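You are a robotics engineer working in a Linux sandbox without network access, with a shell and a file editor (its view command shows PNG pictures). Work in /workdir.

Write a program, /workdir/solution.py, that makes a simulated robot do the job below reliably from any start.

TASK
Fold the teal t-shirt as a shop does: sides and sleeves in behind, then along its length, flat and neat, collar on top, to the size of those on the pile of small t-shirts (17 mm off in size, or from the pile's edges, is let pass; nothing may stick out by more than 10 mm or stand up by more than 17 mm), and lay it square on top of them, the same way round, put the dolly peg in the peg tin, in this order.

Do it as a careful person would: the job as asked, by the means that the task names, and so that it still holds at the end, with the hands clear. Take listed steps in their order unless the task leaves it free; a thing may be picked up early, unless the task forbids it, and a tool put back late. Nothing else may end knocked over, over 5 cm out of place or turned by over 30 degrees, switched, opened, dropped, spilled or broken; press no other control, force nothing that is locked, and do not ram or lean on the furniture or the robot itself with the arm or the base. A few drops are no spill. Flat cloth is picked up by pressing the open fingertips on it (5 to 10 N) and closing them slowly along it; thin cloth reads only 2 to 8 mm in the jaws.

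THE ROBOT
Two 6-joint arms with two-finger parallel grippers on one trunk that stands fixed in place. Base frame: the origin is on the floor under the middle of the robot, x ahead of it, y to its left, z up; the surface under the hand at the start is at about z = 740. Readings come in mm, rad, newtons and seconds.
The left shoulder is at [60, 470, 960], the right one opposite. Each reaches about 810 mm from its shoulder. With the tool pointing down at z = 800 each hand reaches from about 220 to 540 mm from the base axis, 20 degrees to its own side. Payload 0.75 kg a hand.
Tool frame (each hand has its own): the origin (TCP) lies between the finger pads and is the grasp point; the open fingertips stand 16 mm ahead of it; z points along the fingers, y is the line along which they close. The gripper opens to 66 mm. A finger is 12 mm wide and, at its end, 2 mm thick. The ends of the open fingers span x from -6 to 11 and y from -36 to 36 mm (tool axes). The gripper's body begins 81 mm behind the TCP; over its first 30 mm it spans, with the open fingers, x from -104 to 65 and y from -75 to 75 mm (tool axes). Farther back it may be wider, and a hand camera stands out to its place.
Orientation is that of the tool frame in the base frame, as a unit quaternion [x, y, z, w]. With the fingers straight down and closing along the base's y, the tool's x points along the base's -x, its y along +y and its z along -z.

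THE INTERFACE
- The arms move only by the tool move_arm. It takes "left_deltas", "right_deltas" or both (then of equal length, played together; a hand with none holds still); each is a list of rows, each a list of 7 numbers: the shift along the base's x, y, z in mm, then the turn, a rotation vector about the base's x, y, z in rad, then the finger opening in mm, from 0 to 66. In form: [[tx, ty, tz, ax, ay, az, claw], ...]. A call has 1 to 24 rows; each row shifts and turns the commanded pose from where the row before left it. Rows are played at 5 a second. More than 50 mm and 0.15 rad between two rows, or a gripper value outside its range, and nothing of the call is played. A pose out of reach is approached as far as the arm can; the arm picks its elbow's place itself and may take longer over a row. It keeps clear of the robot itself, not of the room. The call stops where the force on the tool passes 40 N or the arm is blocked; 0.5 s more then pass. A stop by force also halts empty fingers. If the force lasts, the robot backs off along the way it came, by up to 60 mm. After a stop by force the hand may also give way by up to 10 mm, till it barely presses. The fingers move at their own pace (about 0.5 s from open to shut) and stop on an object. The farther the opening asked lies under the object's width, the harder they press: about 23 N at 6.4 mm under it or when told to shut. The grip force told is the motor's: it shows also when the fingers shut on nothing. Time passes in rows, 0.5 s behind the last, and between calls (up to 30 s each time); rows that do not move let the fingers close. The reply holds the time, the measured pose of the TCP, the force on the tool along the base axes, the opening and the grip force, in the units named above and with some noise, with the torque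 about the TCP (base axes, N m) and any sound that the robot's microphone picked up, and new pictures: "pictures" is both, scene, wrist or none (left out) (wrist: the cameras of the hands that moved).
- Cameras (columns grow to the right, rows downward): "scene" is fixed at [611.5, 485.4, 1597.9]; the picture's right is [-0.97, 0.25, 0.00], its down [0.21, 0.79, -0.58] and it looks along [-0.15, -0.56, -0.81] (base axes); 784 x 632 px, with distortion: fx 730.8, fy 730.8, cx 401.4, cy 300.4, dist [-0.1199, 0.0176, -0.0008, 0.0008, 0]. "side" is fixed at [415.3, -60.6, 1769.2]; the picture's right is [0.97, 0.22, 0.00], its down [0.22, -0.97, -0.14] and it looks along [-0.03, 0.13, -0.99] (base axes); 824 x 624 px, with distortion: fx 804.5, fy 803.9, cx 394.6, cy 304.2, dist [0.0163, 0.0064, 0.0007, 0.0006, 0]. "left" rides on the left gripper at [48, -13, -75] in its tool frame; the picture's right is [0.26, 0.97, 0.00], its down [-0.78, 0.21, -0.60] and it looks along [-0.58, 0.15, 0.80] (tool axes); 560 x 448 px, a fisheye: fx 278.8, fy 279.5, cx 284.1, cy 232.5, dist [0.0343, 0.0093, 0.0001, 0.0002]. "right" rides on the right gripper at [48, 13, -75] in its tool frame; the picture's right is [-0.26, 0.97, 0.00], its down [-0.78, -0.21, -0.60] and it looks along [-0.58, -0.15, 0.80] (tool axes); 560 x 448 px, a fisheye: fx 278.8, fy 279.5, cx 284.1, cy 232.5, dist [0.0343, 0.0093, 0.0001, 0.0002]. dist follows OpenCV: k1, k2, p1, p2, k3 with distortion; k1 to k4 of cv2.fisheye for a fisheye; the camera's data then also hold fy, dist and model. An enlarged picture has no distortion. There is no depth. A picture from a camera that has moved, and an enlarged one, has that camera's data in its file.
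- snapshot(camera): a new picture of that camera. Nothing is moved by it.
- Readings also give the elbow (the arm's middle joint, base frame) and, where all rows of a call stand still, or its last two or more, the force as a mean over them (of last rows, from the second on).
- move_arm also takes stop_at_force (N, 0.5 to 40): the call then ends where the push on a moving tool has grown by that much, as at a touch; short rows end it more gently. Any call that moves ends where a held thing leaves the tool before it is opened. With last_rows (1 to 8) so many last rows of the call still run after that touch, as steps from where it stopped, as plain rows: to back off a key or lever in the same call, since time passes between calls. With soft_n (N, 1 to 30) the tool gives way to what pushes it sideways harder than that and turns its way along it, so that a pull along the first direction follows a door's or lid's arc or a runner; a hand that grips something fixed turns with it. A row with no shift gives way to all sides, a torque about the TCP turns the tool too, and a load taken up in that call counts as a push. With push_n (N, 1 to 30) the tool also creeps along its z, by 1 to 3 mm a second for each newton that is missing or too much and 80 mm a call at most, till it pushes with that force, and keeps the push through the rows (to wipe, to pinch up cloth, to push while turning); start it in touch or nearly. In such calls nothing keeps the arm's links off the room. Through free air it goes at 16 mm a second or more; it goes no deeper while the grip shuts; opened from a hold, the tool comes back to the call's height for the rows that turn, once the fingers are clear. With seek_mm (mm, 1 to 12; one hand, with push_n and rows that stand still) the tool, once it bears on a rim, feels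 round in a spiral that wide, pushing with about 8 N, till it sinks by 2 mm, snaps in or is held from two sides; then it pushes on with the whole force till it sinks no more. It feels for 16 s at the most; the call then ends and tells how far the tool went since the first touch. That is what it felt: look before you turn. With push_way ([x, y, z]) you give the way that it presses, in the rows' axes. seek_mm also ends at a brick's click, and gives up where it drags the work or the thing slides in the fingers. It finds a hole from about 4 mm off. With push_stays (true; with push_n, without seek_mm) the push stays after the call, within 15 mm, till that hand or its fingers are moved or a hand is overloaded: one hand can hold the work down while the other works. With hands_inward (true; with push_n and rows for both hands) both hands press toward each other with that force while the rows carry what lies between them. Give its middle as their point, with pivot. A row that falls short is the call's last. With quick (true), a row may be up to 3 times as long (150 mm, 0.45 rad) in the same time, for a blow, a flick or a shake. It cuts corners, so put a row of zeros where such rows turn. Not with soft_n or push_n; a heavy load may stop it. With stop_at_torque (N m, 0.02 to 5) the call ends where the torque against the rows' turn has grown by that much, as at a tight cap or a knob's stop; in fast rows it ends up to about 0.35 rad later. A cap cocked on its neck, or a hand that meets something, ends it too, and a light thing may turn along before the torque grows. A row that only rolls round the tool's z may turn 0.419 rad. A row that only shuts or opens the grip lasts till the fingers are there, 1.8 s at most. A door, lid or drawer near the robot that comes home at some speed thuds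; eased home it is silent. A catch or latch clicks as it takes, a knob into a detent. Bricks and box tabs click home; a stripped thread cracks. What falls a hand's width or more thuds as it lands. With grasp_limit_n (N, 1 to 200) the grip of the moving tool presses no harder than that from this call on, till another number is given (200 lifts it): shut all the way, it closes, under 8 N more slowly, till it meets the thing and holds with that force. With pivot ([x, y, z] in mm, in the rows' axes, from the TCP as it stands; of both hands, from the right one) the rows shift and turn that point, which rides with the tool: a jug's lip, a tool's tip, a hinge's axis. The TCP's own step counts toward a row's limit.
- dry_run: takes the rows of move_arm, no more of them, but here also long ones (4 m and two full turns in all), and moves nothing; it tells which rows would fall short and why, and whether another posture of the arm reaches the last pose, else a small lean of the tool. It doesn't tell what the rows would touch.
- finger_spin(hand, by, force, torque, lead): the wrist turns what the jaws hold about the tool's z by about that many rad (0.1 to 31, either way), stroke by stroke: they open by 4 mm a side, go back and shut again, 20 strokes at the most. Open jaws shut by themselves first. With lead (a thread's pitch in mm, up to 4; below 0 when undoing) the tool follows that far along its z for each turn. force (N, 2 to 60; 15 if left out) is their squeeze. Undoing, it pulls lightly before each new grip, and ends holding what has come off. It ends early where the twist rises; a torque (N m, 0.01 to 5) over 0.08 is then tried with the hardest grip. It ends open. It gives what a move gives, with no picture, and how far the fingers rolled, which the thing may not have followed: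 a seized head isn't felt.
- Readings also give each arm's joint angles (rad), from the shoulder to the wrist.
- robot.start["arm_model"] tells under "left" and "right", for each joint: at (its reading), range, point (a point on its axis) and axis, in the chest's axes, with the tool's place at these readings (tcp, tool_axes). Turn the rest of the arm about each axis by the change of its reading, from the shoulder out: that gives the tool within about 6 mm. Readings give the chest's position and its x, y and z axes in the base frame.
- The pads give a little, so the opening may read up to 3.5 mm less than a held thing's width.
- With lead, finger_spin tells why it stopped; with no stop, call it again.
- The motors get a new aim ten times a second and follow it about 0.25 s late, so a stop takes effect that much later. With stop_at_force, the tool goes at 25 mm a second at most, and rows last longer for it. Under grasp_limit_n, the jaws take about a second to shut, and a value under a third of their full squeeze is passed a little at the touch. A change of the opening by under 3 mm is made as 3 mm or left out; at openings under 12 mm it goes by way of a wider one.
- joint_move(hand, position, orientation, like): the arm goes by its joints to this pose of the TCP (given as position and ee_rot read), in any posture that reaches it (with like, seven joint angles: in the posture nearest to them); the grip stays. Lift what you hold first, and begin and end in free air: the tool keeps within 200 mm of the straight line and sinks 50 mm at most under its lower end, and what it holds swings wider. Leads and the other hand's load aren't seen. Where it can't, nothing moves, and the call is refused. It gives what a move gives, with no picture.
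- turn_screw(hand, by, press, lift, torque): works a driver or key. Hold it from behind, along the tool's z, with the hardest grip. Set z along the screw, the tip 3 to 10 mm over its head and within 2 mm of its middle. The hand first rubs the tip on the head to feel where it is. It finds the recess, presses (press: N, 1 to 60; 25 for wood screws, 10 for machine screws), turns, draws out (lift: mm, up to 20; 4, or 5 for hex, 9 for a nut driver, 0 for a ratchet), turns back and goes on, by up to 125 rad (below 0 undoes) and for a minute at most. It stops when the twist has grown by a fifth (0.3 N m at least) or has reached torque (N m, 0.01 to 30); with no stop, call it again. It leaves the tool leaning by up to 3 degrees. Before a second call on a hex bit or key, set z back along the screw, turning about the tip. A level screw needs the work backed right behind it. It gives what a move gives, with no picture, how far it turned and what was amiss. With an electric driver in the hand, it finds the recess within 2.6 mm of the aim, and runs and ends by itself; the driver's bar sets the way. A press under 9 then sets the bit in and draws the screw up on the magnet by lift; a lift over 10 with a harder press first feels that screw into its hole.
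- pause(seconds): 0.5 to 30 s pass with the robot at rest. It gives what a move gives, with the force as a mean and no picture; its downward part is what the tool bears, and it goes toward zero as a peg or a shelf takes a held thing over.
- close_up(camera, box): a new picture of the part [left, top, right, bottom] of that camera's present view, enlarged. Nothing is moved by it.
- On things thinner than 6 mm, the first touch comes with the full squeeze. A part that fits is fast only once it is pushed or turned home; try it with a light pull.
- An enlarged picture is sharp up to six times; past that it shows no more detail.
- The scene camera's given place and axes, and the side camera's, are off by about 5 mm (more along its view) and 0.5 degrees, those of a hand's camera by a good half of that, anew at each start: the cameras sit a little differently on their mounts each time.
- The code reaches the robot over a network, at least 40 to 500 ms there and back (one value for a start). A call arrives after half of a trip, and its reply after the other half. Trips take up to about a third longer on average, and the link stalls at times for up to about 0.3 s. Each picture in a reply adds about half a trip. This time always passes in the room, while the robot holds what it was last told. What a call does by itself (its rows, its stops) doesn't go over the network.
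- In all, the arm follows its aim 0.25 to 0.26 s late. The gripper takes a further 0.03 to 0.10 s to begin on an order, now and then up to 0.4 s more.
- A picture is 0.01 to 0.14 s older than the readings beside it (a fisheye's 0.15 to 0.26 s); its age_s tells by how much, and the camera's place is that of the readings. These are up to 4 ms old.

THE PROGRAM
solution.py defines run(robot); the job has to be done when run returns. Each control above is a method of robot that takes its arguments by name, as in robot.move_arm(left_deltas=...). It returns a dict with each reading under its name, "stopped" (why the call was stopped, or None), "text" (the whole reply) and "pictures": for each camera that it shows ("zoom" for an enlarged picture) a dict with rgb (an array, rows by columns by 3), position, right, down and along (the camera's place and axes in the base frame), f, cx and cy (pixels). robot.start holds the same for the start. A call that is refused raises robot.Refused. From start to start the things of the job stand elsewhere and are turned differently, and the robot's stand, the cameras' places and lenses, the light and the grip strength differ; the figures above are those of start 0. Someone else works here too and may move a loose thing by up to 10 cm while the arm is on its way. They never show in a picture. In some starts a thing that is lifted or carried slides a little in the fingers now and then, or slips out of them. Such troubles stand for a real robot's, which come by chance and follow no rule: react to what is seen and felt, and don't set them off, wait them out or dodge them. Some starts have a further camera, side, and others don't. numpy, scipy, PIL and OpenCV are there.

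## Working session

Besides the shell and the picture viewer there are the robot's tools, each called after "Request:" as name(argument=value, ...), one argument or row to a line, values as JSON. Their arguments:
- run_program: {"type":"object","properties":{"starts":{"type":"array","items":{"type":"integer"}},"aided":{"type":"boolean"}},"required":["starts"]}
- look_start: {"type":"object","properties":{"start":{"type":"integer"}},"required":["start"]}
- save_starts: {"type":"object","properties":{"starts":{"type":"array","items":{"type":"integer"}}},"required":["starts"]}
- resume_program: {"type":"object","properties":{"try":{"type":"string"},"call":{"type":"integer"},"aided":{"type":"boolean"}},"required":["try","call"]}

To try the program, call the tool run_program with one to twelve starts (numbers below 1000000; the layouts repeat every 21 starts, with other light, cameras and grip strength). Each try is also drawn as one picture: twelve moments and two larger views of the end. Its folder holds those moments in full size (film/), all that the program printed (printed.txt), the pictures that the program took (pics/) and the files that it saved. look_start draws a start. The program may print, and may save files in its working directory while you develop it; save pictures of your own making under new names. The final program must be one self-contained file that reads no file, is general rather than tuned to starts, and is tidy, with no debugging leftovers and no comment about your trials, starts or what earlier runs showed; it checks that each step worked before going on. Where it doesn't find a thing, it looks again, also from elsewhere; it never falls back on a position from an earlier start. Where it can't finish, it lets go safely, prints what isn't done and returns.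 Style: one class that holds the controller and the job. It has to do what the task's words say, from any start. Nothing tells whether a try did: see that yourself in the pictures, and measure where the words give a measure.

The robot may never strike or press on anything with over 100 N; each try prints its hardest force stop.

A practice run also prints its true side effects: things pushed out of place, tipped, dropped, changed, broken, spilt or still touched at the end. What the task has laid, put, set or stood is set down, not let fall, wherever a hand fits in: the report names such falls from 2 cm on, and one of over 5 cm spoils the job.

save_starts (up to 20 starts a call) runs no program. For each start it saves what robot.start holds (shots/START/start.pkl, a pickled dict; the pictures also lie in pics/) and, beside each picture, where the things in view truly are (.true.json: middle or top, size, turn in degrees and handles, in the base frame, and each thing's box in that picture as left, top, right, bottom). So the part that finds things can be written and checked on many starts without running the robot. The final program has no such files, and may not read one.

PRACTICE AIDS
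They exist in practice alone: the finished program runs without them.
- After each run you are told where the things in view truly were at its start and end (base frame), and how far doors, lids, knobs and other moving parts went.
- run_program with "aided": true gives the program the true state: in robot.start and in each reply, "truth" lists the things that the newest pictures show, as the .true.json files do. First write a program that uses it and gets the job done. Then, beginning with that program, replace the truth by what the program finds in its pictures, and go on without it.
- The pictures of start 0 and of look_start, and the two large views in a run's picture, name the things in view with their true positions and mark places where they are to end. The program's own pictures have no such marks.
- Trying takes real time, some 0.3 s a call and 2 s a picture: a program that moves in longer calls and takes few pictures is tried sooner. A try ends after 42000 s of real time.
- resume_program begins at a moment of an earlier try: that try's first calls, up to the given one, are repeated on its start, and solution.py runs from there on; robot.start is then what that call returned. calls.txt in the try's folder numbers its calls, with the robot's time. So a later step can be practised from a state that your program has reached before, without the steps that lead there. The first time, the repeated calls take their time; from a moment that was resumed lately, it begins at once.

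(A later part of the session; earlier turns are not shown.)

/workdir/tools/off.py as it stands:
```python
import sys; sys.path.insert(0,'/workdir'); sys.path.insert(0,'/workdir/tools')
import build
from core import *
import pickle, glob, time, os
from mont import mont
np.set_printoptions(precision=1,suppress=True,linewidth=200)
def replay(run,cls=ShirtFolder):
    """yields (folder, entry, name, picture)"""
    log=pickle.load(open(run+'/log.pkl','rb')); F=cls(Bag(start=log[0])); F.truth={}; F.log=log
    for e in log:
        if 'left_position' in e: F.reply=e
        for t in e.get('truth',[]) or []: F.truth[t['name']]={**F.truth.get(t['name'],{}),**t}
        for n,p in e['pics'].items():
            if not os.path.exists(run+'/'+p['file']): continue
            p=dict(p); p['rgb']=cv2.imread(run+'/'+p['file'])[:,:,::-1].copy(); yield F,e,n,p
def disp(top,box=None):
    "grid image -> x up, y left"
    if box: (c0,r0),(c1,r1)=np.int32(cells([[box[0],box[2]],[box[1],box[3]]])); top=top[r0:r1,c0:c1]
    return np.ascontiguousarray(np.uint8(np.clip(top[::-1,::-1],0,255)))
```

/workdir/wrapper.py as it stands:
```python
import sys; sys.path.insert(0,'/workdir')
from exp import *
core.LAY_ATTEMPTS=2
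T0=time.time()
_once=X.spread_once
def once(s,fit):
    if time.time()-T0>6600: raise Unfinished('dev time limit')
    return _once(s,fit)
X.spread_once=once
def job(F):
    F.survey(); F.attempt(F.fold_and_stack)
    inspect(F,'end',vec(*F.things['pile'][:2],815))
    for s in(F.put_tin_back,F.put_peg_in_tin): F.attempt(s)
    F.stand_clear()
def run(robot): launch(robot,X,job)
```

```bash
cd /workdir; cat src/d_things.py; cat tools/dry.py | head -80
```

```text
    # ---- Looking

    @staticmethod
    def own(hand, pose):
        """A pose of the right hand, mirrored for the left."""
        return vec(*pose, 0) * (vec(1, -1, 1, -1, 1, -1, 1) if hand == "left" else 1)

    def route(self, goals, grip, height=TABLE + 130):
        """A plan that takes empty hands over the things to these poses, one after the other if they would meet."""
        plan = {}
        for hand, goal in goals.items():
            up, over = self.arms[hand].pose.copy(), goal.copy()
            up[2], over[2] = max(up[2], height), max(over[2], height)
            plan[hand] = [up, (over, grip), goal]
        for first in (None, *HANDS):
            ways = {h: [self.between(h, plan[h][0], plan[h][1][0], np.clip(2 * t - (h != first), 0, 1) if first else t)
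                        for t in np.linspace(0.1, 0.9, 9)] for h in plan}
            if len(plan) < 2 or min(clearance(dict(zip(ways, poses))) for poses in zip(*ways.values())) > 5:
                break
        if first:
            plan = {h: [p[0], p[1], None, p[2]] if h == first else [p[0], None, p[1], p[2]] for h, p in plan.items()}
        return plan

    def travel(self, goals, grip=None):
        """Take empty hands to these poses, and the other hand out of their way. Returns whether they got there."""
        goals = dict(goals)
        for hand in HANDS:
            if hand not in goals and (self.arms[hand].pose[1] * SIDE[hand] < 400 or self.arms[hand].pose[2] < 1000):
                goals[hand] = self.own(hand, REST)
        for _ in range(2):
            if not goals or self.move(self.route(goals, grip)):
                for hand in goals:
                    self.learn(hand)
                return True
            for hand in goals:
                self.retreat(hand)
        return False

    def retreat(self, hand):
        """After a move that was cut short, bring an empty hand back to its rest by its joints."""
        if self.tip(hand)[2] < TABLE + 120:
            self.move({hand: [self.arms[hand].pose + raised(90)]})
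        tcp, axes = tool_frame(self.own(hand, REST))
        with suppress(self.robot.Refused):
            self.reply = self.robot.joint_move(hand=hand, position=tcp.tolist(), like=self.robot.start[hand + "_joint angles"],
                                               orientation=Rotation.from_matrix(axes).as_quat().tolist())
            self.take_stock(hand, [self.own(hand, REST)])

    def look_from(self, goals):
        self.travel(goals, 66)
        return [self.view(hand) for hand in goals]

    def look_at(self, hand, point, distance, aside=0.0):
        """A view of a point, with the fingers aimed at it from a distance; None if it is too far off."""
        heading = outward(hand, point) + aside
        for tilt in np.arange(0.1, 1.0, 0.05):
            pose = make_pose(point + distance * vec(*(-np.sin(tilt) * way(heading)), np.cos(tilt)), heading, tilt)
            if reachable(hand, pose, 0.6):
                return self.look_from({hand: pose})[0]
        return None

    def survey(self):
        """Look the table over, calibrate, and find the table's edges and the things on it."""
        self.travel({}, 66)
        views = [self.view(name) for name in self.robot.start["pictures"] if name not in HANDS]
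        for pose in (WIDE, ACROSS, OVER):
            views += self.look_from({hand: self.own(hand, pose) for hand in HANDS})
        self.calibrate(views)
        for hand, names in (("left", ("tin", "peg")), ("right", ("peg", "tin", "pile"))):
            for name in names:
                if name in self.things:
                    point = vec(*self.things[name][:2], THINGS[name].z)
                    views += [self.look_at(hand, point, *how) for how in CLOSE_LOOKS[name]]
        views = [view for view in views if view]
        self.calibrate(views)
        cloth = cloth_map(views[:8])
        if cloth is None:
            raise Unfinished("the teal t-shirt is not in sight")
        self.cloth = cloth
        self.room = table_room(views, self.keep_out() < 0)
        for name in THINGS:
            if name not in self.things:
                self.locate(name)

    def nearer_hand(self, point):
        return min(HANDS, key=lambda hand: norm(point[:2] - SHOULDER[hand][:2]))

    def sight(self, name, views):
        """Take a thing's place from the views, if they show it. Returns whether they show all of it."""
        found = [s for view in views if view for s in sightings(view, name) if sample(self.room, s.at[None, :2])[0] > -20]
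        if not found:
            return False
        best = max(found, key=lambda s: (s.whole, s.seen[1].mean()))
        at = best.at
        if best.whole:
            at = least_squares(lambda at: sighting_error(best, name, at), at, x_scale=(10, 10, 0.1)).x
        before = self.things.get(name, at)[2]
        self.things[name] = vec(*at[:2], before + wrap(at[2] - before, np.pi))
        return best.whole

    def locate(self, name, hand=None):
        """Look at a thing from close by; where it is not where it was, search the table for it."""
        distance, searches = CLOSE_LOOKS[name][-1][0], [OVER, WIDE, ACROSS]
        for attempt in range(12):
            before = self.things.get(name)
            if before is not None:
                point = vec(*before[:2], THINGS[name].z)
                eye = hand if hand and attempt < 6 else self.nearer_hand(point)
                view = self.look_at(eye, point, distance + 30 * (attempt // 3), (0, 0.6, -0.6)[attempt % 3])
                if self.sight(name, [view]) and norm(self.things[name][:2] - before[:2]) < 35:
                    return self.things[name]
            if self.things.get(name) is before:
                self.sight(name, self.look_from({h: self.own(h, searches[attempt % 3]) for h in HANDS}))
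        raise Unfinished(f"the {name} cannot be found")

    # ---- The tin and the peg

    def keep_out(self, without=None):
        """Distance of each cell from the other things on the table."""
        taken = self.cloth.mask.copy() if self.cloth else np.zeros(GRID.shape[:2], bool)
        for name, at in self.things.items():
            if name != without:
                taken |= draw(cv2.convexHull(np.float32(place(THINGS[name].skin, at)[:, :2]))[:, 0])
        return -depth_in(taken)

    def free_places(self, name, room, toward, pull):
        """Places (x, y, turn) where the thing stands on the table, best first: with most room, and near a point."""
        spots = GRID[::10, ::10].reshape(-1, 2)
        spots = spots[np.min([norm(spots - SHOULDER[hand][:2]) for hand in HANDS], axis=0) < 800]
        room, skin = np.minimum(room, self.keep_out(name) - 35), THINGS[name].skin[:16, :2]
        places, scores = [], []
        for angle in np.arange(12) * np.pi / 12:
            points = spots[:, None] + place(skin, vec(0, 0, angle))
            stands = sample(self.room, points).min(1) > 10
            places.append(np.c_[spots, np.full(len(spots), angle)][stands])
            scores.append((np.minimum(sample(room, points).min(1), 60) - pull * norm(spots - toward))[stands])
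        best = np.vstack(places)[np.argsort(-np.concatenate(scores))[:1500]]
        return [at + vec(0, 0, half) for at in best for half in (0, np.pi)]

    def carrying(self, name, start, goals, hands=HANDS):
        """How one hand can take the thing at start and set it down level at the first goal that allows it."""
        grasps = []
        for hand in hands:
            for x, y, z, along, penalty in GRASPS[name]:
                for heading, skew, tilt in product(along + vec(0, np.pi), (0, -0.25, 0.25), np.arange(0, 0.85, 0.1)):
                    grasp = Bag(hand=hand, tip=vec(x, y, TABLE + z), heading=heading, tilt=tilt)
                    grasp.take = holding(grasp, start, skew)
                    if grasp.take is not None:
                        grasp.cost = penalty + tilt + 3 * abs(skew) + 0.3 * abs(grasp.take[3] - outward(hand, grasp.take))
                        grasps.append(grasp)
        grasps.sort(key=lambda grasp: grasp.cost)
        for goal in goals:
            for grasp in grasps:
                grasp.put, grasp.goal = holding(grasp, goal), goal
                if grasp.put is not None:
                    return grasp
        return None

    def carry(self, name, grasp, rise=0.0):
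        """Take the thing and set it down rise above the table. Returns whether it was held all the way."""
        hand, (low, high) = grasp.hand, GRIPPED[name]
        take, put = (pose + raised(self.arms[hand].floor - TABLE - 2) for pose in (grasp.take, grasp.put))
        self.travel({hand: take + raised(45)}, 36)
        if not (self.move({hand: [take, (None, 0)]}, step=15) and low < self.gap(hand) < high):
            self.let_go(hand, take[2])
            return False
        self.homes.setdefault(name, self.things[name])
        held = unplace(place(THINGS[name].skin, self.things[name])[:, :2], take[[0, 1, 3]])
        swept = np.vstack([place(held, pose[[0, 1, 3]]) for pose in np.linspace(take, put, 25)[1:]])
        lift = raised(14 if sample(self.keep_out(name), swept).min() > 5 else 70 if rise else 110)
        if not (self.move({hand: [take + lift, put + lift]}, step=35) and self.gap(hand) > low):
            self.things[name] = vec(*self.tip(hand)[:2], self.things[name][2] + self.arms[hand].pose[3] - take[3])
            self.let_go(hand, take[2] + rise)
            return False
        self.things[name] = grasp.goal
        self.let_go(hand, put[2] + rise)
        return True

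    def let_go(self, hand, z):
        """Lower what the hand may still hold to the height z, open, and rise."""
        pose = self.arms[hand].pose.copy()
        if self.gap(hand) > 0.7:
            pose[2] = z
            self.move({hand: [pose]}, step=12)
        self.move({hand: [(None, min(self.gap(hand) + 13, 40)), pose + raised(65)]}, step=25)

    def bring(self, name, goals, rise=0.0):
        """One try at bringing the thing to one of the goals; if no hand can, to where both hands reach it."""
        at = self.locate(name)
        grasp = self.carrying(name, at, goals)
        if grasp is None:
            relays = self.free_places(name, self.room, vec(370, 0), 0.25)[:300]
            grasp, rise = self.carrying(name, at, (relay for relay in relays if self.carrying(name, relay, goals[:20]))), 0.0
        if grasp is None:
            raise Unfinished(f"the {name} is out of reach")
        if grasp.hand != self.nearer_hand(at):
            grasp = self.carrying(name, self.locate(name, grasp.hand), [grasp.goal], [grasp.hand])
        return grasp is not None and self.carry(name, grasp, rise)

    def well_in_reach(self, name, at):
        """Whether the thing could be taken up again from this place, even if it were pushed a little farther."""
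        hand = self.nearer_hand(at)
        pushed = at + vec(*(25 * way(outward(hand, at))), 0)
        return self.carrying(name, pushed, [pushed], [hand]) is not None

    def clear_away(self, name):
        """Set the thing aside if it lies where the shirt is to be folded."""
        away = -depth_in(draw(place(WORK_AREA, self.bench)) | self.way_to_pile())
        goals = self.free_places(name, np.minimum(away, 2 * self.room), vec(560, 400), 0.06)
        goals = list(islice((at for at in goals if self.well_in_reach(name, at)), 200)) or goals
        enough = min(0, sample(away, place(THINGS[name].skin, goals[-1])).min()) - 12
        for _ in range(7):
            if sample(away, place(THINGS[name].skin, self.things[name])).min() > enough:
                return
            self.bring(name, goals)
            self.locate(name)
        raise Unfinished(f"the {name} could not be set aside")

    def way_to_pile(self):
        """The cells over which the heap and the pile travel to the bench."""
        ends = np.vstack([self.cloth.outline, place(FOLDED * 1.3, self.things["pile"]), place(STRIP, self.bench)])
        return draw(cv2.convexHull(np.float32(ends))[:, 0])

    def put_tin_back(self):
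        """Bring the tin back to where it stood; a little nearer if that is at the end of the arm's reach."""
        if "tin" not in self.homes:
            return
        home = self.homes["tin"]
        toward = SHOULDER[self.nearer_hand(home)][:2] - home[:2]
        home = home + vec(*(unit(toward) * np.clip(norm(toward) - 675, 0, 20)), 0)
        for _ in range(7):
            at = self.locate("tin")
            if norm(at[:2] - home[:2]) < 20 and abs(wrap(at[2] - home[2])) < 0.3:
                return
            self.bring("tin", [home + vec(0, 0, skew) for skew in (0, -0.2, 0.2)])
        raise Unfinished("the tin could not be put back")

    def peg_in_tin(self):
        """Whether the peg is seen on the tin's floor."""
        hand = self.nearer_hand(self.things["tin"])
        floor = draw(place(rounded_box(144, 94, 15, (0,)), self.locate("tin", hand)))
        view = self.view(hand)
        return (from_above(view, view.masks.peg & view.free, TABLE + 10)[floor] > 0.5).sum() * CELL ** 2 > 450

    def put_peg_in_tin(self):
        for _ in range(7):
            if self.peg_in_tin():
                return
            tin = self.things["tin"]
            self.bring("peg", [vec(*place(vec(0, aside), tin), tin[2] + skew + half) for aside, skew in BERTHS
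                               for half in (0, np.pi)], 5)
        raise Unfinished("the peg is not in the tin")

from fake import *
import solution
L=pickle.load(open('layouts.pkl','rb')); st=pickle.load(open('shots/0/start.pkl','rb'))
def cloth_of(poly):
    m=draw(poly); return Bag(mask=m,area=m.sum()*4,centre=GRID[m].mean(0),outline=outline(m),depth=depth_in(m),duck=np.zeros((0,2)),hidden=0,views=[])
ks=[int(a) for a in sys.argv[1:]] or list(L)
os.makedirs('/tmp/fk',exist_ok=True); os.chdir('/tmp/fk'); open('out.txt','w')
class Y(solution.X):
    dry=1
    def survey(s): s.room=s.L.room; s.things=dict(s.L.things); s.cloth=s.w=s.L.cloth; s.w.depth=depth_in(s.w.mask)
    def locate(s,n,h=None): s.look_at(h or s.nearer_hand(s.things[n]),vec(*s.things[n][:2],TABLE),230); return s.things[n]
    def view(s,n,p=None): return None
    def edge_shift(s,v,b): return vec(0,0)
    def look_at_shirt(s,*a): s.look_from({h:s.own(h,ACROSS) for h in HANDS}); s.cloth=s.w; return s.w
    def look_at_pile(s): return s.locate('pile','right')
    def look_on_pile(s):
        s.over_pile(); s.j=getattr(s,'j',0)+1
        return Bag(corners=-QUARTERS*15*(np.arange(4)==s.j-1)[:,None],over=np.zeros(4),size=PILE_SIZE,overlap=.9)
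    def gap(s,h): return 12 if s.name=='peg' and s.arms[h].grip==0 else super().gap(h)
    name=None
    def carry(s,n,g,r=0):
        s.name=n; ok=super().carry(n,g,r); s.name=None; s.inn=r>0; return ok
    inn=False
    def peg_in_tin(s): return s.inn
    def pull_taut(s): return max(150,norm(s.tip('left')-s.tip('right'))/2+5)
    def rec(s,n,ok,w=None):
        s.line.append(f"{n}{'' if ok else ' FAIL'}@{s.robot.r.t:.0f}")
        if w is not None: s.w=cloth_of(w)
        return ok
    def drag(s,h,b,g): return s.rec('drag',super().drag(h,b,g),s.w.outline+(g-b.point)*.9)
    def lay(s,*a):
        s.k+=1; ok=super().lay(*a)
        return s.rec('lay',ok,place(SHIRT*vec(1,.97),s.bench+(vec(70,10,.35) if s.k==1 else vec(4,5,.02))))
    def fold_side(s,at,h,*a): return s.rec('side',super().fold_side(at,h,*a),place(HALF_DONE if h=='left' else STRIP,at))
    def fold_hem(s,f): return s.rec('hem',super().fold_hem(f),place(FOLDED*1.03+vec(320,0),f.at))
    def slide(s,at,g): return s.rec('slide',super().slide(at,g),place(FOLDED*1.03,g))
    def stack(s,*a): 
        p=s.way_onto(vec(*place(vec(12,0),a[1]),a[1][2])); ok=super().stack(*a)
        return s.rec(f"stack slant {p.slant:.1f} {np.array(p.sweep+p.back)[:,4]} {s.arms['right'].pose[4]:.2f}",ok,place(FOLDED,a[1]))
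for k in ks:
    def job(F):
        F.L=L[k]; F.line=[]; F.k=0; t=time.time(); dev.say('LAYOUT',k)
        try: solution.job(F)
        finally: print(k,f'{time.time()-t:.0f}s',' '.join(F.line),'end',round(F.robot.r.t),flush=True)
    dev.launch(Fake(st),Y,job)
```

```bash
cd /workdir; cp wrapper.py solution.py; (time PYTHONPATH=$PYTHONPATH:/workdir:/workdir/tools timeout 560 python tools/dry.py 13 0 5 2 17) 2>&1 | cut -c1-330 | tail -30
```

```text
13 14s drag@59 lay@82 lay@114 side@143 side@158 hem@194 slide@210 stack slant 0.5 [-0.9 -1.  -0.9 -0.9 -1.2 -1.1 -1.1] -1.07@248 end 344
0 13s lay@51 lay@83 side@104 side@120 hem@154 slide@169 stack slant 0.0 [-0.2 -0.2 -0.4 -0.9 -1.2 -1.2 -1.2] -1.25@208 end 361
JOINT left [512.3  80.3 896.3] [-0.7 -0.3  0.2 -0.1  1.7 -1.9] [-0.7 -0.2  0.  -0.   1.8 -1.9]
5 14s lay@53 lay@84 side@106 side@121 hem@146 slide@162 stack slant 0.0 [-0.2 -0.3 -0.4 -0.9 -1.2 -1.2 -1.2] -1.25@203 end 365
JOINT left [512.5  80.2 895.5] [-0.7 -0.3  0.2 -0.1  1.7 -1.9] [-0.7 -0.2  0.  -0.1  1.8 -1.9]
2 18s drag@48 lay@80 lay@111 side@133 side@149 hem@173 slide@189 stack slant 0.0 [-0.2 -0.2 -0.4 -0.9 -1.2 -1.2 -1.2] -1.25@231 end 398
17 14s drag@45 lay@75 lay@107 side@128 side@144 hem@180 slide@194 stack slant 0.0 [-0.4 -0.6 -0.5 -0.9 -1.2 -1.2 -1.2] -1.25@234 end 395

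real	1m12.810s
user	1m11.352s
sys	0m0.335s
```

```bash
cd /workdir; cat exp.py; cat tools/judge.py
```

```text
"""helpers for experiments"""
from dev import *
RUN=int((re.search(r"runs/(\d+)",os.getcwd()) or [0,0])[1])
_lie,_squared=core.lie,core.squared
_best=core.best_lie
def best_lie(c):
    f=_best(c); return lie(c,SHIRT,None,f)
core.best_lie=best_lie
def lie(c,shape,at,f=None):
    if shape is SHIRT and f is None: return _lie(c,shape,at)
    f=f or _lie(c,shape,at); say('FIT',f.at[:2],round(np.degrees(f.at[2]),1),f'{f.overlap:.3f}',f.low,f.high,'size',f.high-f.low,*(('sleeve',sleeve_area(c,f.at)) if shape is SHIRT else ()))
    if shape is HALF_DONE or shape is STRIP:
        try: say('   SIDES',*[side_edge(c,f.at,s,30,380)(vec(30,380)) for s in((1,-1) if shape is STRIP else (1,))],'in old frame',*[side_edge(c,at,s,30,380)(vec(30,380)) for s in((1,-1) if shape is STRIP else (1,))])
        except Exception: pass
    return f
def squared(c,at,a,b):
    f=_squared(c,at,a,b); say('SQ',f.at[:2],round(np.degrees(f.at[2]),1),f.low,f.high,'size',f.high-f.low,f'width {f.width:.1f}'); return f
core.lie,core.squared=lie,squared
class X(ShirtFolder):
    def look_at_shirt(s,*a):
        c=super().look_at_shirt(*a); shirt(s,traceback.extract_stack()[-2].name); return c
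    def look_on_pile(s):
        r=super().look_on_pile(); s.k=getattr(s,'k',0)+1
        say('LYING',*((r.corners.round().astype(int).tolist(),'over',r.over,'size',r.size,f'{r.overlap:.3f}') if r else ()))
        report(s,f'on{s.k}',vec(*s.things['pile'][:2],815),s.top); return r
    def over_pile(s): s.top=super().over_pile(); return s.top
    def touch(s,track,*a):
        if len(track)==4: say('NUDGE',vec(*track[1][:2]),vec(*track[2][:2])-track[1][:2])
        super().touch(track,*a)
    def stack(s,f,pile):
        s.frame=f.at; report(s,'folded',vec(*f.at[:2],755)); s.k=0; s.stacking=0
        ok=super().stack(f,pile); s.stacking=None; say('STACK',ok,s.arms['right'].pose[3:]); return ok
    stacking=None
    def holds(s,hands):
        if s.stacking is not None:
            s.stacking+=1
            if s.stacking==2: zoom(s,'hang',s.tip('right')-vec(0,0,90),180)
            if s.stacking==4: zoom(s,'swept',vec(*s.things['pile'][:2],865),170)
        return super().holds(hands)
    def made_neat(s):
        ok=super().made_neat(); say('TIDY',ok); return ok
    def look_at_pile(s):
        p=super().look_at_pile(); say('PILE',p[:2],round(np.degrees(wrap(p[2])),1),slabs(s)); return p
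    def lay(s,b,away):
        say('LAYBY',[c.point for c in b.values()],away); return super().lay(b,away)
    def drag(s,h,b,g):
        say('DRAG',h,b.point,g); return super().drag(h,b,g)
def slabs(F): return [(t['centre'][:2],round(wrap(t['yaw']+90,360))) for n in('orange','grey','yellow') for t in [F.spy.truth.get(f'folded {n} t-shirt')] if t]
def relaunch(robot,cls,job,run,n):
    log=pickle.load(open('/workdir/runs/'+run+'/log.pkl','rb')); e=next(x for x in log[::-1] if x['n']<=n)
    spy=Spy(robot); spy.n=n; last=next(x for x in log[::-1] if x['n']<=n and 'left_position' in x)
    first=pickle.load(open(f"/workdir/shots/0/start.pkl",'rb'))
    cams=[c for c in ('scene','side') if any(c in x['pics'] for x in log)]
    spy.start={**first,**last,'left_joint angles':first['left_joint angles'],'right_joint angles':first['right_joint angles'],'pictures':dict.fromkeys(cams)}
    spy.log=[x for x in log if x['n']<=n]
    F=cls(spy); spy.F=F; F.spy=spy; F.errors=e['errors']; F.arms={h:Bag(**vars(a)) for h,a in e['arms'].items()}
    for a in F.arms.values(): a.pose=np.r_[a.pose,0][:7]
    F.things,F.homes=dict(e.get('things',{})),dict(e.get('homes',{}))
    F.room=pickle.load(open('/workdir/layouts.pkl','rb'))[int(run.split('start')[1])%21].room; F.choose_bench()
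    try: job(F)
    except Exception: say(traceback.format_exc()); print(traceback.format_exc()[-300:])
    finally: spy.save()
def zoom(F,tag,point,size=170,cam='scene'):
    if getattr(F,'dry',0): return
    if not hasattr(F,'fixed'): F.fixed={}
    if cam not in F.fixed: F.fixed[cam]=F.view(cam)
    v=F.fixed[cam]; u=project(v,vec(*point)); r=size*v.focal[0]/norm(vec(*point)-v.position)
    box=[max(0,u[0]-r),max(0,u[1]-r),min(v.rgb.shape[1],u[0]+r),min(v.rgb.shape[0],u[1]+r)]
    if box[2]-box[0]<r or box[3]-box[1]<r: return
    p=F.spy.r.close_up(camera=cam,box=[int(b) for b in box])['pictures']['zoom']['rgb']; F.spy.n+=1; cv2.imwrite(f'z{F.spy.n:03d}_{tag}.jpg',p[:,:,::-1])
def eye(F,tag,hand):
    p=F.spy.r.snapshot(camera=hand)['pictures'][hand]['rgb']; F.spy.n+=1; cv2.imwrite(f'z{F.spy.n:03d}_{tag}.jpg',p[:,:,::-1])
def mid(F,dz=0): return (F.tip('left')+F.tip('right'))/2+vec(0,0,dz)
def inspect(F,tag,point,hand='right',size=150):
    """enlarged views from above and from two sides"""
    if getattr(F,'dry',0): return
    point=vec(*point); o=outward(hand,point)
    for aside,tilt,d in((1.3,1.0,230),(-1.3,1.0,230)):
        for a,t in sorted(product(aside*np.linspace(1,0,6),tilt+np.linspace(-.3,.6,7)),key=lambda c:abs(c[0]-aside)+2*abs(c[1]-tilt)):
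            p=make_pose(point+d*vec(*(-np.sin(t)*way(o+a)),np.cos(t)),o+a,t-.25)
            if reachable(hand,p,.5): break
        else: continue
        v=F.look_from({hand:p})[0]; u=project(v,point); r=size*v.focal[0]/norm(point-v.position)
        box=np.clip([u[0]-r,u[1]-r,u[0]+r,u[1]+r],0,[560,448,560,448])
        im=F.spy.r.close_up(camera=hand,box=[int(b) for b in box])['pictures']['zoom']['rgb']; F.spy.n+=1; cv2.imwrite(f'z{F.spy.n:03d}_{tag}.jpg',im[::-1,::-1,::-1])
def camera_pose(hand,at,like):
    p=make_pose((0,0,0),*like); tcp,ax=tool_frame(p); p[:3]=at-(tcp+ax@vec(48,-13*SIDE[hand],-75)); return p
def above(F,point,hand='right'):
    o=outward(hand,point)
    for back,h,t,r in product((0,40,80,120,160),(380,340,300),(.2,.35,.5),(2.86,)):
        p=camera_pose(hand,point+vec(*(-back*way(o)),h),(o,t,r))
        if reachable(hand,p,.5): return F.look_from({hand:p})[0]
def peek(F,point,like,d,hand='right'):
    ax=tool_frame(make_pose((0,0,0),*like))[1]@vec(-.58,-.15,.8)
    for el in(.95,1.1,.8,1.25,.65):
        p=camera_pose(hand,point+d*vec(*(-np.cos(el)*unit(ax[:2])),np.sin(el)),like)
        if reachable(hand,p,.4): say('PEEK',F.spy.n); return F.look_from({hand:p})[0]
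def report(F,tag,point,v=0):
    if v==0: v=above(F,point)
    if getattr(F,'dry',0) or v is None: return
    u=project(v,point); r=160*v.focal[0]/norm(point-v.position); box=np.clip([u[0]-r,u[1]-r,u[0]+r,u[1]+r],0,[560,448,560,448])
    pic=F.spy.close_up(camera='right',box=[int(b) for b in box])['pictures']['zoom']; z=F.view('right',pic)
    t,o=F.spy.truth['teal t-shirt'],F.spy.truth['folded orange t-shirt']; T=vec(*o['centre'][:2],np.radians(o['yaw']+90)) if point[2]>790 else F.frame
    g=np.stack(np.meshgrid(np.arange(150,-150,-.6),np.arange(150,-150,-.6),indexing='ij'),-1)
    im=np.uint8(from_above(z,z.rgb,point[2],place(g,T)))[:,:,::-1].copy(); cv2.rectangle(im,(250-157,250-191),(250+157,250+191),(0,0,255),1)
    c=unplace(np.array(t['corners'])[:,:2],T); c=c[np.argsort(bearing(c))]; base=802 if point[2]>790 else 740
    for q in c: cv2.circle(im,np.int32(250-q[::-1]/.6).tolist(),4,(0,0,255),-1)
    cv2.imwrite(f'z{F.spy.n:03d}_{tag}.jpg',im)
    say('REPORT',tag,'com',unplace(t['centre'][:2],T).round(),'neck',unplace(t['neck'][:2],T).round(),c.round().astype(int).tolist(),'z',t['centre'][2]-base,t['top_z']-base,'slab',o['centre'][:2],o['yaw'])
    q=np.array(t['own_corners']); say('TIPS',np.c_[unplace(q[:,:2],T),q[:,2]-base].round().astype(int).tolist())
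def touch(F,frame,z,path,opening,tilt=.6,hand='right'):
    ps=[next(pose_options(hand,place(vec(x,y,z+h),frame),frame[2],tilt)).pose for x,y,h in path]
    F.travel({hand:ps[0]},opening); F.move({hand:ps[1:]},step=22)
"""end state of unaided runs: last picture above the pile against the bare pile's picture from the same place"""
from off import *
import json,glob,os
def load(f):
    d=json.load(open(f)); rgb=cv2.imread(f[:-4]+'png')[:,:,::-1].copy()
    u,_,v=np.linalg.svd(np.column_stack([d['right'],d['down'],d['along']]))
    w=Bag(rgb=rgb,position=vec(*d['position']),axes=u@v,focal=vec(d['f'],d['fy']),centre=vec(d['cx'],d['cy']),fisheye=True,dist=vec(*d['dist']),file=f)
    w.free=np.ones(rgb.shape[:2],bool); return w
ims=[]
for r in sys.argv[2:]:
    fs=sorted(glob.glob(r+'/pics/*_right.json'),key=lambda f:int(os.path.basename(f).split('_')[0])); ds=[json.load(open(f)) for f in fs]
    idx=[i for i,d in enumerate(ds) if d['position'][2]>1080 and d['along'][2]<-.8 and d['position'][1]<-300 and i>8]
    last=idx[-1]; same=[i for i in idx if norm(vec(*ds[i]['position'])-ds[last]['position'])<45 and norm(vec(*ds[i]['along'])-ds[last]['along'])<.15]
    white=ShirtFolder.table_colour(load(fs[1])); vs=[load(fs[i]) for i in same]
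    for v in vs: v.masks=colour_masks(v.rgb,white)
    area=[(from_above(v,v.masks.pile,793)>.5).sum()*4 for v in vs]
    bare=[v for v,a in zip(vs,area) if largest(from_above(v,v.masks.pile,793)>.5).sum()*4>25000]; B=bare[-1]; V=vs[-1]
    m=ndimage.binary_fill_holes(largest(from_above(B,B.masks.pile,793)>.5)); dep=depth_in(m)
    at=min((settle(dep,border(FOLDED),vec(*GRID[m].mean(0),a)) for a in(-.6,0,.6)),key=lambda at:abs(sample(dep,place(border(FOLDED),at))).mean())
    P=unplace(outline(m),at); c=cloth_map([V],PILE_TOP+12); L=unplace(c.outline,at)
    over=np.r_[P.min(0)-L.min(0),L.max(0)-P.max(0)]
    print(r,'lays',len(bare),'pile',np.ptp(P,axis=0).round(),'shirt',np.ptp(L,axis=0).round(),'over(back,right,collar,left)',over.round())
    g=np.stack(np.meshgrid(np.arange(150,-150,-.7),np.arange(140,-140,-.7),indexing='ij'),-1)
    im=np.uint8(from_above(V,V.rgb,PILE_TOP+12,place(g,at)))[:,:,::-1].copy()
    cv2.polylines(im,[np.int32((vec(140,150)-P[:,::-1])/.7)],True,(0,0,255),1); cv2.putText(im,r.split('start')[1],(4,18),0,.6,(0,0,255),2); ims.append(im)
    cv2.imwrite(r+'/end.jpg',im)
cv2.imwrite(sys.argv[1],mont(ims,4,400))
```

Request:
run_program(
  starts=[176,177,180,185,186,190,191,193,182,181,202,223],
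  aided=true,
)

```text
start 176: the program ran to its end; ended at 570 s after 253 calls; force stops 0; side effects: none; picture: runs/047_start176/film.png
truly, at the start (base frame, mm): teal t-shirt middle [554.0, -115.0, 766.0], its own corners (two of the hem, then the upper outer ends) [[572.0, -119.0, 741.0], [533.0, -65.0, 741.0], [508.0, -31.0, 745.0], [626.0, -182.0, 741.0]], the middle of its top edge [543.0, 0.0, 741.0], 24% lying open; dolly peg middle [349.0, 39.0, 747.0], turned -44.0 degrees; peg tin top [552.0, 132.0, 744.0], turned -80.0 degrees; peg tin middle [552.0, 132.0, 765.0], turned -80.0 degrees
truly, at the end (base frame, mm): teal t-shirt middle [540.0, -679.0, 814.0], its own corners (two of the hem, then the upper outer ends) [[622.0, -660.0, 804.0], [608.0, -707.0, 810.0], [597.0, -635.0, 803.0], [546.0, -655.0, 818.0]], the middle of its top edge [655.0, -684.0, 804.0], 27% lying open; dolly peg middle [552.0, 129.0, 751.0], turned -79.0 degrees; peg tin top [552.0, 130.0, 744.0], turned -80.0 degrees; folded orange t-shirt middle [549.0, -680.0, 792.0], turned -94.0 degrees

start 177: the program ran to its end; ended at 631 s after 272 calls; force stops 0; side effects: none; picture: runs/047_start177/film.png
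truly, at the start (base frame, mm): teal t-shirt middle [474.0, -227.0, 766.0], its own corners (two of the hem, then the upper outer ends) [[488.0, -239.0, 741.0], [477.0, -173.0, 741.0], [470.0, -132.0, 745.0], [509.0, -319.0, 741.0]], the middle of its top edge [515.0, -120.0, 741.0], 24% lying open; dolly peg middle [406.0, 149.0, 747.0], turned -144.0 degrees; peg tin top [558.0, 56.0, 744.0], turned -56.0 degrees; peg tin middle [558.0, 56.0, 765.0], turned -56.0 degrees
truly, at the end (base frame, mm): teal t-shirt middle [511.0, -638.0, 814.0], its own corners (two of the hem, then the upper outer ends) [[581.0, -662.0, 811.0], [560.0, -689.0, 809.0], [558.0, -609.0, 805.0], [528.0, -647.0, 817.0]], the middle of its top edge [611.0, -692.0, 807.0], 27% lying open; dolly peg middle [562.0, 50.0, 751.0], turned -89.0 degrees; peg tin top [555.0, 60.0, 744.0], turned -56.0 degrees; folded orange t-shirt middle [514.0, -645.0, 792.0], turned -115.0 degrees; folded grey t-shirt middle [521.0, -648.0, 771.0], turned -114.0 degrees; folded yellow t-shirt middle [517.0, -639.0, 750.0], turned -116.0 degrees

start 180: the program ran to its end; ended at 499 s after 233 calls; force stops 0; side effects: none; picture: runs/047_start180/film.png
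truly, at the start (base frame, mm): teal t-shirt middle [408.0, -39.0, 766.0], its own corners (two of the hem, then the upper outer ends) [[427.0, -41.0, 741.0], [379.0, 5.0, 741.0], [348.0, 34.0, 745.0], [492.0, -92.0, 741.0]], the middle of its top edge [376.0, 71.0, 741.0], 24% lying open; dolly peg middle [336.0, 236.0, 747.0], turned 1.0 degrees; peg tin top [575.0, 234.0, 744.0], turned -88.0 degrees; peg tin middle [575.0, 234.0, 765.0], turned -88.0 degrees
truly, at the end (base frame, mm): teal t-shirt middle [510.0, -558.0, 815.0], its own corners (two of the hem, then the upper outer ends) [[590.0, -515.0, 810.0], [595.0, -570.0, 806.0], [530.0, -496.0, 803.0], [496.0, -543.0, 816.0]], the middle of its top edge [620.0, -523.0, 804.0], 26% lying open; dolly peg middle [573.0, 233.0, 751.0], turned -89.0 degrees; peg tin top [575.0, 233.0, 744.0], turned -88.0 degrees; folded orange t-shirt middle [520.0, -560.0, 792.0], turned -72.0 degrees; folded grey t-shirt middle [531.0, -558.0, 771.0], turned -71.0 degrees; folded yellow t-shirt middle [523.0, -553.0, 750.0], turned -74.0 degrees

start 185: the program ran to its end; ended at 595 s after 275 calls; force stops 0; side effects: none; picture: runs/047_start185/film.png
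truly, at the start (base frame, mm): teal t-shirt middle [543.0, -212.0, 766.0], its own corners (two of the hem, then the upper outer ends) [[561.0, -217.0, 741.0], [521.0, -164.0, 741.0], [495.0, -130.0, 745.0], [617.0, -278.0, 741.0]], the middle of its top edge [529.0, -98.0, 741.0], 24% lying open; dolly peg middle [365.0, 105.0, 747.0], turned -67.0 degrees; peg tin top [549.0, 50.0, 744.0], turned -90.0 degrees; peg tin middle [549.0, 50.0, 765.0], turned -90.0 degrees
truly, at the end (base frame, mm): teal t-shirt middle [600.0, -596.0, 815.0], its own corners (two of the hem, then the upper outer ends) [[634.0, -512.0, 804.0], [695.0, -604.0, 812.0], [627.0, -550.0, 803.0], [579.0, -542.0, 818.0]], the middle of its top edge [701.0, -549.0, 804.0], 28% lying open; dolly peg middle [553.0, 47.0, 751.0], turned -89.0 degrees; peg tin top [548.0, 51.0, 744.0], turned -90.0 degrees

start 186: the program ran to its end; ended at 525 s after 249 calls; force stops 1, the hardest at 46 N; side effects: none; picture: runs/047_start186/film.png
truly, at the start (base frame, mm): teal t-shirt middle [455.0, -187.0, 766.0], its own corners (two of the hem, then the upper outer ends) [[472.0, -194.0, 741.0], [440.0, -135.0, 741.0], [420.0, -98.0, 745.0], [518.0, -263.0, 741.0]], the middle of its top edge [459.0, -72.0, 741.0], 24% lying open; dolly peg middle [294.0, 42.0, 747.0], turned 158.0 degrees; peg tin top [430.0, 151.0, 744.0], turned -86.0 degrees; peg tin middle [430.0, 151.0, 765.0], turned -86.0 degrees
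truly, at the end (base frame, mm): teal t-shirt middle [348.0, -630.0, 814.0], its own corners (two of the hem, then the upper outer ends) [[424.0, -567.0, 809.0], [411.0, -592.0, 808.0], [379.0, -544.0, 803.0], [346.0, -623.0, 816.0]], the middle of its top edge [457.0, -594.0, 804.0], 26% lying open; dolly peg middle [438.0, 155.0, 751.0], turned 109.0 degrees; peg tin top [437.0, 155.0, 744.0], turned -72.0 degrees; folded orange t-shirt middle [358.0, -630.0, 792.0], turned -71.0 degrees; folded grey t-shirt middle [369.0, -630.0, 771.0], turned -70.0 degrees; folded yellow t-shirt middle [361.0, -625.0, 750.0], turned -72.0 degrees

start 190: the program ran to its end; ended at 676 s after 267 calls; force stops 0; side effects: none; picture: runs/047_start190/film.png
truly, at the start (base frame, mm): teal t-shirt middle [396.0, -360.0, 766.0], its own corners (two of the hem, then the upper outer ends) [[414.0, -366.0, 741.0], [379.0, -309.0, 741.0], [356.0, -274.0, 745.0], [464.0, -432.0, 741.0]], the middle of its top edge [394.0, -245.0, 741.0], 24% lying open; dolly peg middle [321.0, -199.0, 747.0], turned -173.0 degrees; peg tin top [542.0, -47.0, 744.0], turned -109.0 degrees; peg tin middle [542.0, -47.0, 765.0], turned -109.0 degrees; folded orange t-shirt middle [374.0, -682.0, 792.0], turned -95.0 degrees; folded grey t-shirt middle [384.0, -688.0, 771.0], turned -94.0 degrees; folded yellow t-shirt middle [378.0, -684.0, 750.0], turned -96.0 degrees
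truly, at the end (base frame, mm): teal t-shirt middle [368.0, -681.0, 814.0], its own corners (two of the hem, then the upper outer ends) [[451.0, -674.0, 812.0], [453.0, -709.0, 806.0], [426.0, -636.0, 803.0], [385.0, -713.0, 815.0]], the middle of its top edge [481.0, -696.0, 805.0], 27% lying open; dolly peg middle [543.0, -42.0, 751.0], turned -92.0 degrees; peg tin top [540.0, -44.0, 744.0], turned -109.0 degrees; folded orange t-shirt middle [374.0, -682.0, 792.0], turned -95.0 degrees; folded grey t-shirt middle [384.0, -688.0, 771.0], turned -94.0 degrees; folded yellow t-shirt middle [378.0, -684.0, 750.0], turned -97.0 degrees

start 191: the program ran to its end; ended at 627 s after 271 calls; force stops 0; side effects: none; picture: runs/047_start191/film.png
truly, at the start (base frame, mm): teal t-shirt middle [391.0, -325.0, 766.0], its own corners (two of the hem, then the upper outer ends) [[408.0, -332.0, 741.0], [376.0, -274.0, 741.0], [355.0, -238.0, 745.0], [455.0, -401.0, 741.0]], the middle of its top edge [393.0, -211.0, 741.0], 24% lying open; dolly peg middle [284.0, 20.0, 747.0], turned 141.0 degrees; peg tin top [471.0, -41.0, 744.0], turned -91.0 degrees; peg tin middle [471.0, -41.0, 765.0], turned -91.0 degrees
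truly, at the end (base frame, mm): teal t-shirt middle [377.0, -712.0, 814.0], its own corners (two of the hem, then the upper outer ends) [[463.0, -731.0, 811.0], [439.0, -765.0, 806.0], [449.0, -684.0, 805.0], [394.0, -757.0, 822.0]], the middle of its top edge [475.0, -774.0, 806.0], 26% lying open; dolly peg middle [472.0, -49.0, 751.0], turned -109.0 degrees; peg tin top [472.0, -46.0, 744.0], turned -91.0 degrees; folded orange t-shirt middle [381.0, -718.0, 792.0], turned -117.0 degrees; folded grey t-shirt middle [387.0, -720.0, 771.0], turned -116.0 degrees; folded yellow t-shirt middle [384.0, -712.0, 750.0], turned -118.0 degrees

start 193: the program ran to its end; ended at 552 s after 246 calls; force stops 0; side effects: none; picture: runs/047_start193/film.png
truly, at the start (base frame, mm): teal t-shirt middle [440.0, -165.0, 766.0], its own corners (two of the hem, then the upper outer ends) [[458.0, -172.0, 741.0], [425.0, -114.0, 741.0], [403.0, -78.0, 745.0], [504.0, -240.0, 741.0]], the middle of its top edge [442.0, -51.0, 741.0], 24% lying open; dolly peg middle [240.0, 81.0, 747.0], turned -20.0 degrees; peg tin top [403.0, 161.0, 744.0], turned -61.0 degrees; peg tin middle [403.0, 161.0, 765.0], turned -61.0 degrees
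truly, at the end (base frame, mm): teal t-shirt middle [456.0, -581.0, 815.0], its own corners (two of the hem, then the upper outer ends) [[529.0, -522.0, 809.0], [526.0, -564.0, 808.0], [474.0, -520.0, 807.0], [455.0, -564.0, 819.0]], the middle of its top edge [558.0, -535.0, 806.0], 26% lying open; dolly peg middle [401.0, 157.0, 751.0], turned -60.0 degrees; peg tin top [403.0, 157.0, 744.0], turned -60.0 degrees; folded orange t-shirt middle [462.0, -579.0, 792.0], turned -68.0 degrees; folded grey t-shirt middle [472.0, -580.0, 771.0], turned -67.0 degrees; folded yellow t-shirt middle [465.0, -576.0, 750.0], turned -69.0 degrees

start 182: the program ran to its end; ended at 698 s after 258 calls; force stops 0; side effects: none; picture: runs/047_start182/film.png
truly, at the start (base frame, mm): teal t-shirt middle [496.0, -243.0, 766.0], its own corners (two of the hem, then the upper outer ends) [[512.0, -253.0, 741.0], [491.0, -190.0, 741.0], [477.0, -150.0, 745.0], [545.0, -329.0, 741.0]], the middle of its top edge [519.0, -131.0, 741.0], 24% lying open; dolly peg middle [291.0, -88.0, 747.0], turned 136.0 degrees; peg tin top [467.0, 5.0, 744.0], turned -85.0 degrees; peg tin middle [467.0, 5.0, 765.0], turned -85.0 degrees; folded orange t-shirt middle [434.0, -634.0, 792.0], turned -84.0 degrees; folded grey t-shirt middle [447.0, -630.0, 771.0], turned -83.0 degrees; folded yellow t-shirt middle [440.0, -627.0, 750.0], turned -85.0 degrees
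truly, at the end (base frame, mm): teal t-shirt middle [427.0, -638.0, 813.0], its own corners (two of the hem, then the upper outer ends) [[510.0, -619.0, 812.0], [490.0, -639.0, 810.0], [475.0, -574.0, 803.0], [469.0, -682.0, 816.0]], the middle of its top edge [541.0, -627.0, 806.0], 27% lying open; dolly peg middle [465.0, 2.0, 751.0], turned -82.0 degrees; peg tin top [467.0, 4.0, 744.0], turned -83.0 degrees; folded orange t-shirt middle [435.0, -634.0, 792.0], turned -84.0 degrees; folded grey t-shirt middle [447.0, -630.0, 771.0], turned -83.0 degrees; folded yellow t-shirt middle [441.0, -627.0, 750.0], turned -86.0 degrees

start 181: the program ran to its end; ended at 1376 s after 704 calls; force stops 0; side effects: none; picture: runs/047_start181/film.png
truly, at the start (base frame, mm): teal t-shirt middle [513.0, 48.0, 766.0], its own corners (two of the hem, then the upper outer ends) [[530.0, 58.0, 741.0], [464.0, 67.0, 741.0], [422.0, 72.0, 745.0], [612.0, 54.0, 741.0]], the middle of its top edge [423.0, 119.0, 741.0], 24% lying open; dolly peg middle [243.0, 97.0, 747.0], turned -139.0 degrees; peg tin top [290.0, 256.0, 744.0], turned -64.0 degrees; peg tin middle [290.0, 256.0, 765.0], turned -64.0 degrees
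truly, at the end (base frame, mm): teal t-shirt middle [734.0, -259.0, 816.0], its own corners (two of the hem, then the upper outer ends) [[731.0, -225.0, 807.0], [735.0, -245.0, 808.0], [757.0, -219.0, 804.0], [703.0, -205.0, 821.0]], the middle of its top edge [802.0, -237.0, 832.0], 27% lying open; dolly peg middle [289.0, 258.0, 751.0], turned 115.0 degrees; peg tin top [290.0, 258.0, 744.0], turned -65.0 degrees; peg tin middle [290.0, 258.0, 765.0], turned -65.0 degrees
Not done (fold and stack): the t-shirt is on the pile, but not as neatly as asked

start 202: the program ran to its end; ended at 1407 s after 742 calls; force stops 0; side effects: none; picture: runs/047_start202/film.png
truly, at the start (base frame, mm): teal t-shirt middle [513.0, 48.0, 766.0], its own corners (two of the hem, then the upper outer ends) [[530.0, 58.0, 741.0], [464.0, 67.0, 741.0], [422.0, 72.0, 745.0], [612.0, 54.0, 741.0]], the middle of its top edge [423.0, 119.0, 741.0], 24% lying open; dolly peg middle [243.0, 97.0, 747.0], turned -139.0 degrees; peg tin top [290.0, 256.0, 744.0], turned -64.0 degrees; peg tin middle [290.0, 256.0, 765.0], turned -64.0 degrees
truly, at the end (base frame, mm): teal t-shirt middle [740.0, -300.0, 813.0], its own corners (two of the hem, then the upper outer ends) [[758.0, -272.0, 813.0], [843.0, -326.0, 809.0], [780.0, -257.0, 803.0], [761.0, -233.0, 813.0]], the middle of its top edge [834.0, -221.0, 807.0], 26% lying open; dolly peg middle [280.0, 259.0, 751.0], turned 115.0 degrees; peg tin top [286.0, 257.0, 744.0], turned -64.0 degrees; peg tin middle [286.0, 257.0, 765.0], turned -64.0 degrees
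Not done (fold and stack): the t-shirt is on the pile, but not as neatly as asked

start 223: the program ran to its end; ended at 1133 s after 605 calls; force stops 0; side effects: none; picture: runs/047_start223/film.png
truly, at the start (base frame, mm): teal t-shirt middle [513.0, 48.0, 766.0], its own corners (two of the hem, then the upper outer ends) [[530.0, 58.0, 741.0], [464.0, 67.0, 741.0], [422.0, 72.0, 745.0], [612.0, 54.0, 741.0]], the middle of its top edge [423.0, 119.0, 741.0], 24% lying open; dolly peg middle [243.0, 97.0, 747.0], turned -139.0 degrees; peg tin top [290.0, 256.0, 744.0], turned -64.0 degrees; peg tin middle [290.0, 256.0, 765.0], turned -64.0 degrees
truly, at the end (base frame, mm): teal t-shirt middle [733.0, -255.0, 815.0], its own corners (two of the hem, then the upper outer ends) [[719.0, -204.0, 809.0], [773.0, -236.0, 807.0], [766.0, -207.0, 806.0], [718.0, -198.0, 818.0]], the middle of its top edge [815.0, -162.0, 806.0], 28% lying open; dolly peg middle [286.0, 257.0, 751.0], turned 115.0 degrees; peg tin top [289.0, 258.0, 744.0], turned -64.0 degrees; peg tin middle [289.0, 258.0, 765.0], turned -64.0 degrees
Not done (fold and stack): the t-shirt is on the pile, but not as neatly as asked
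```

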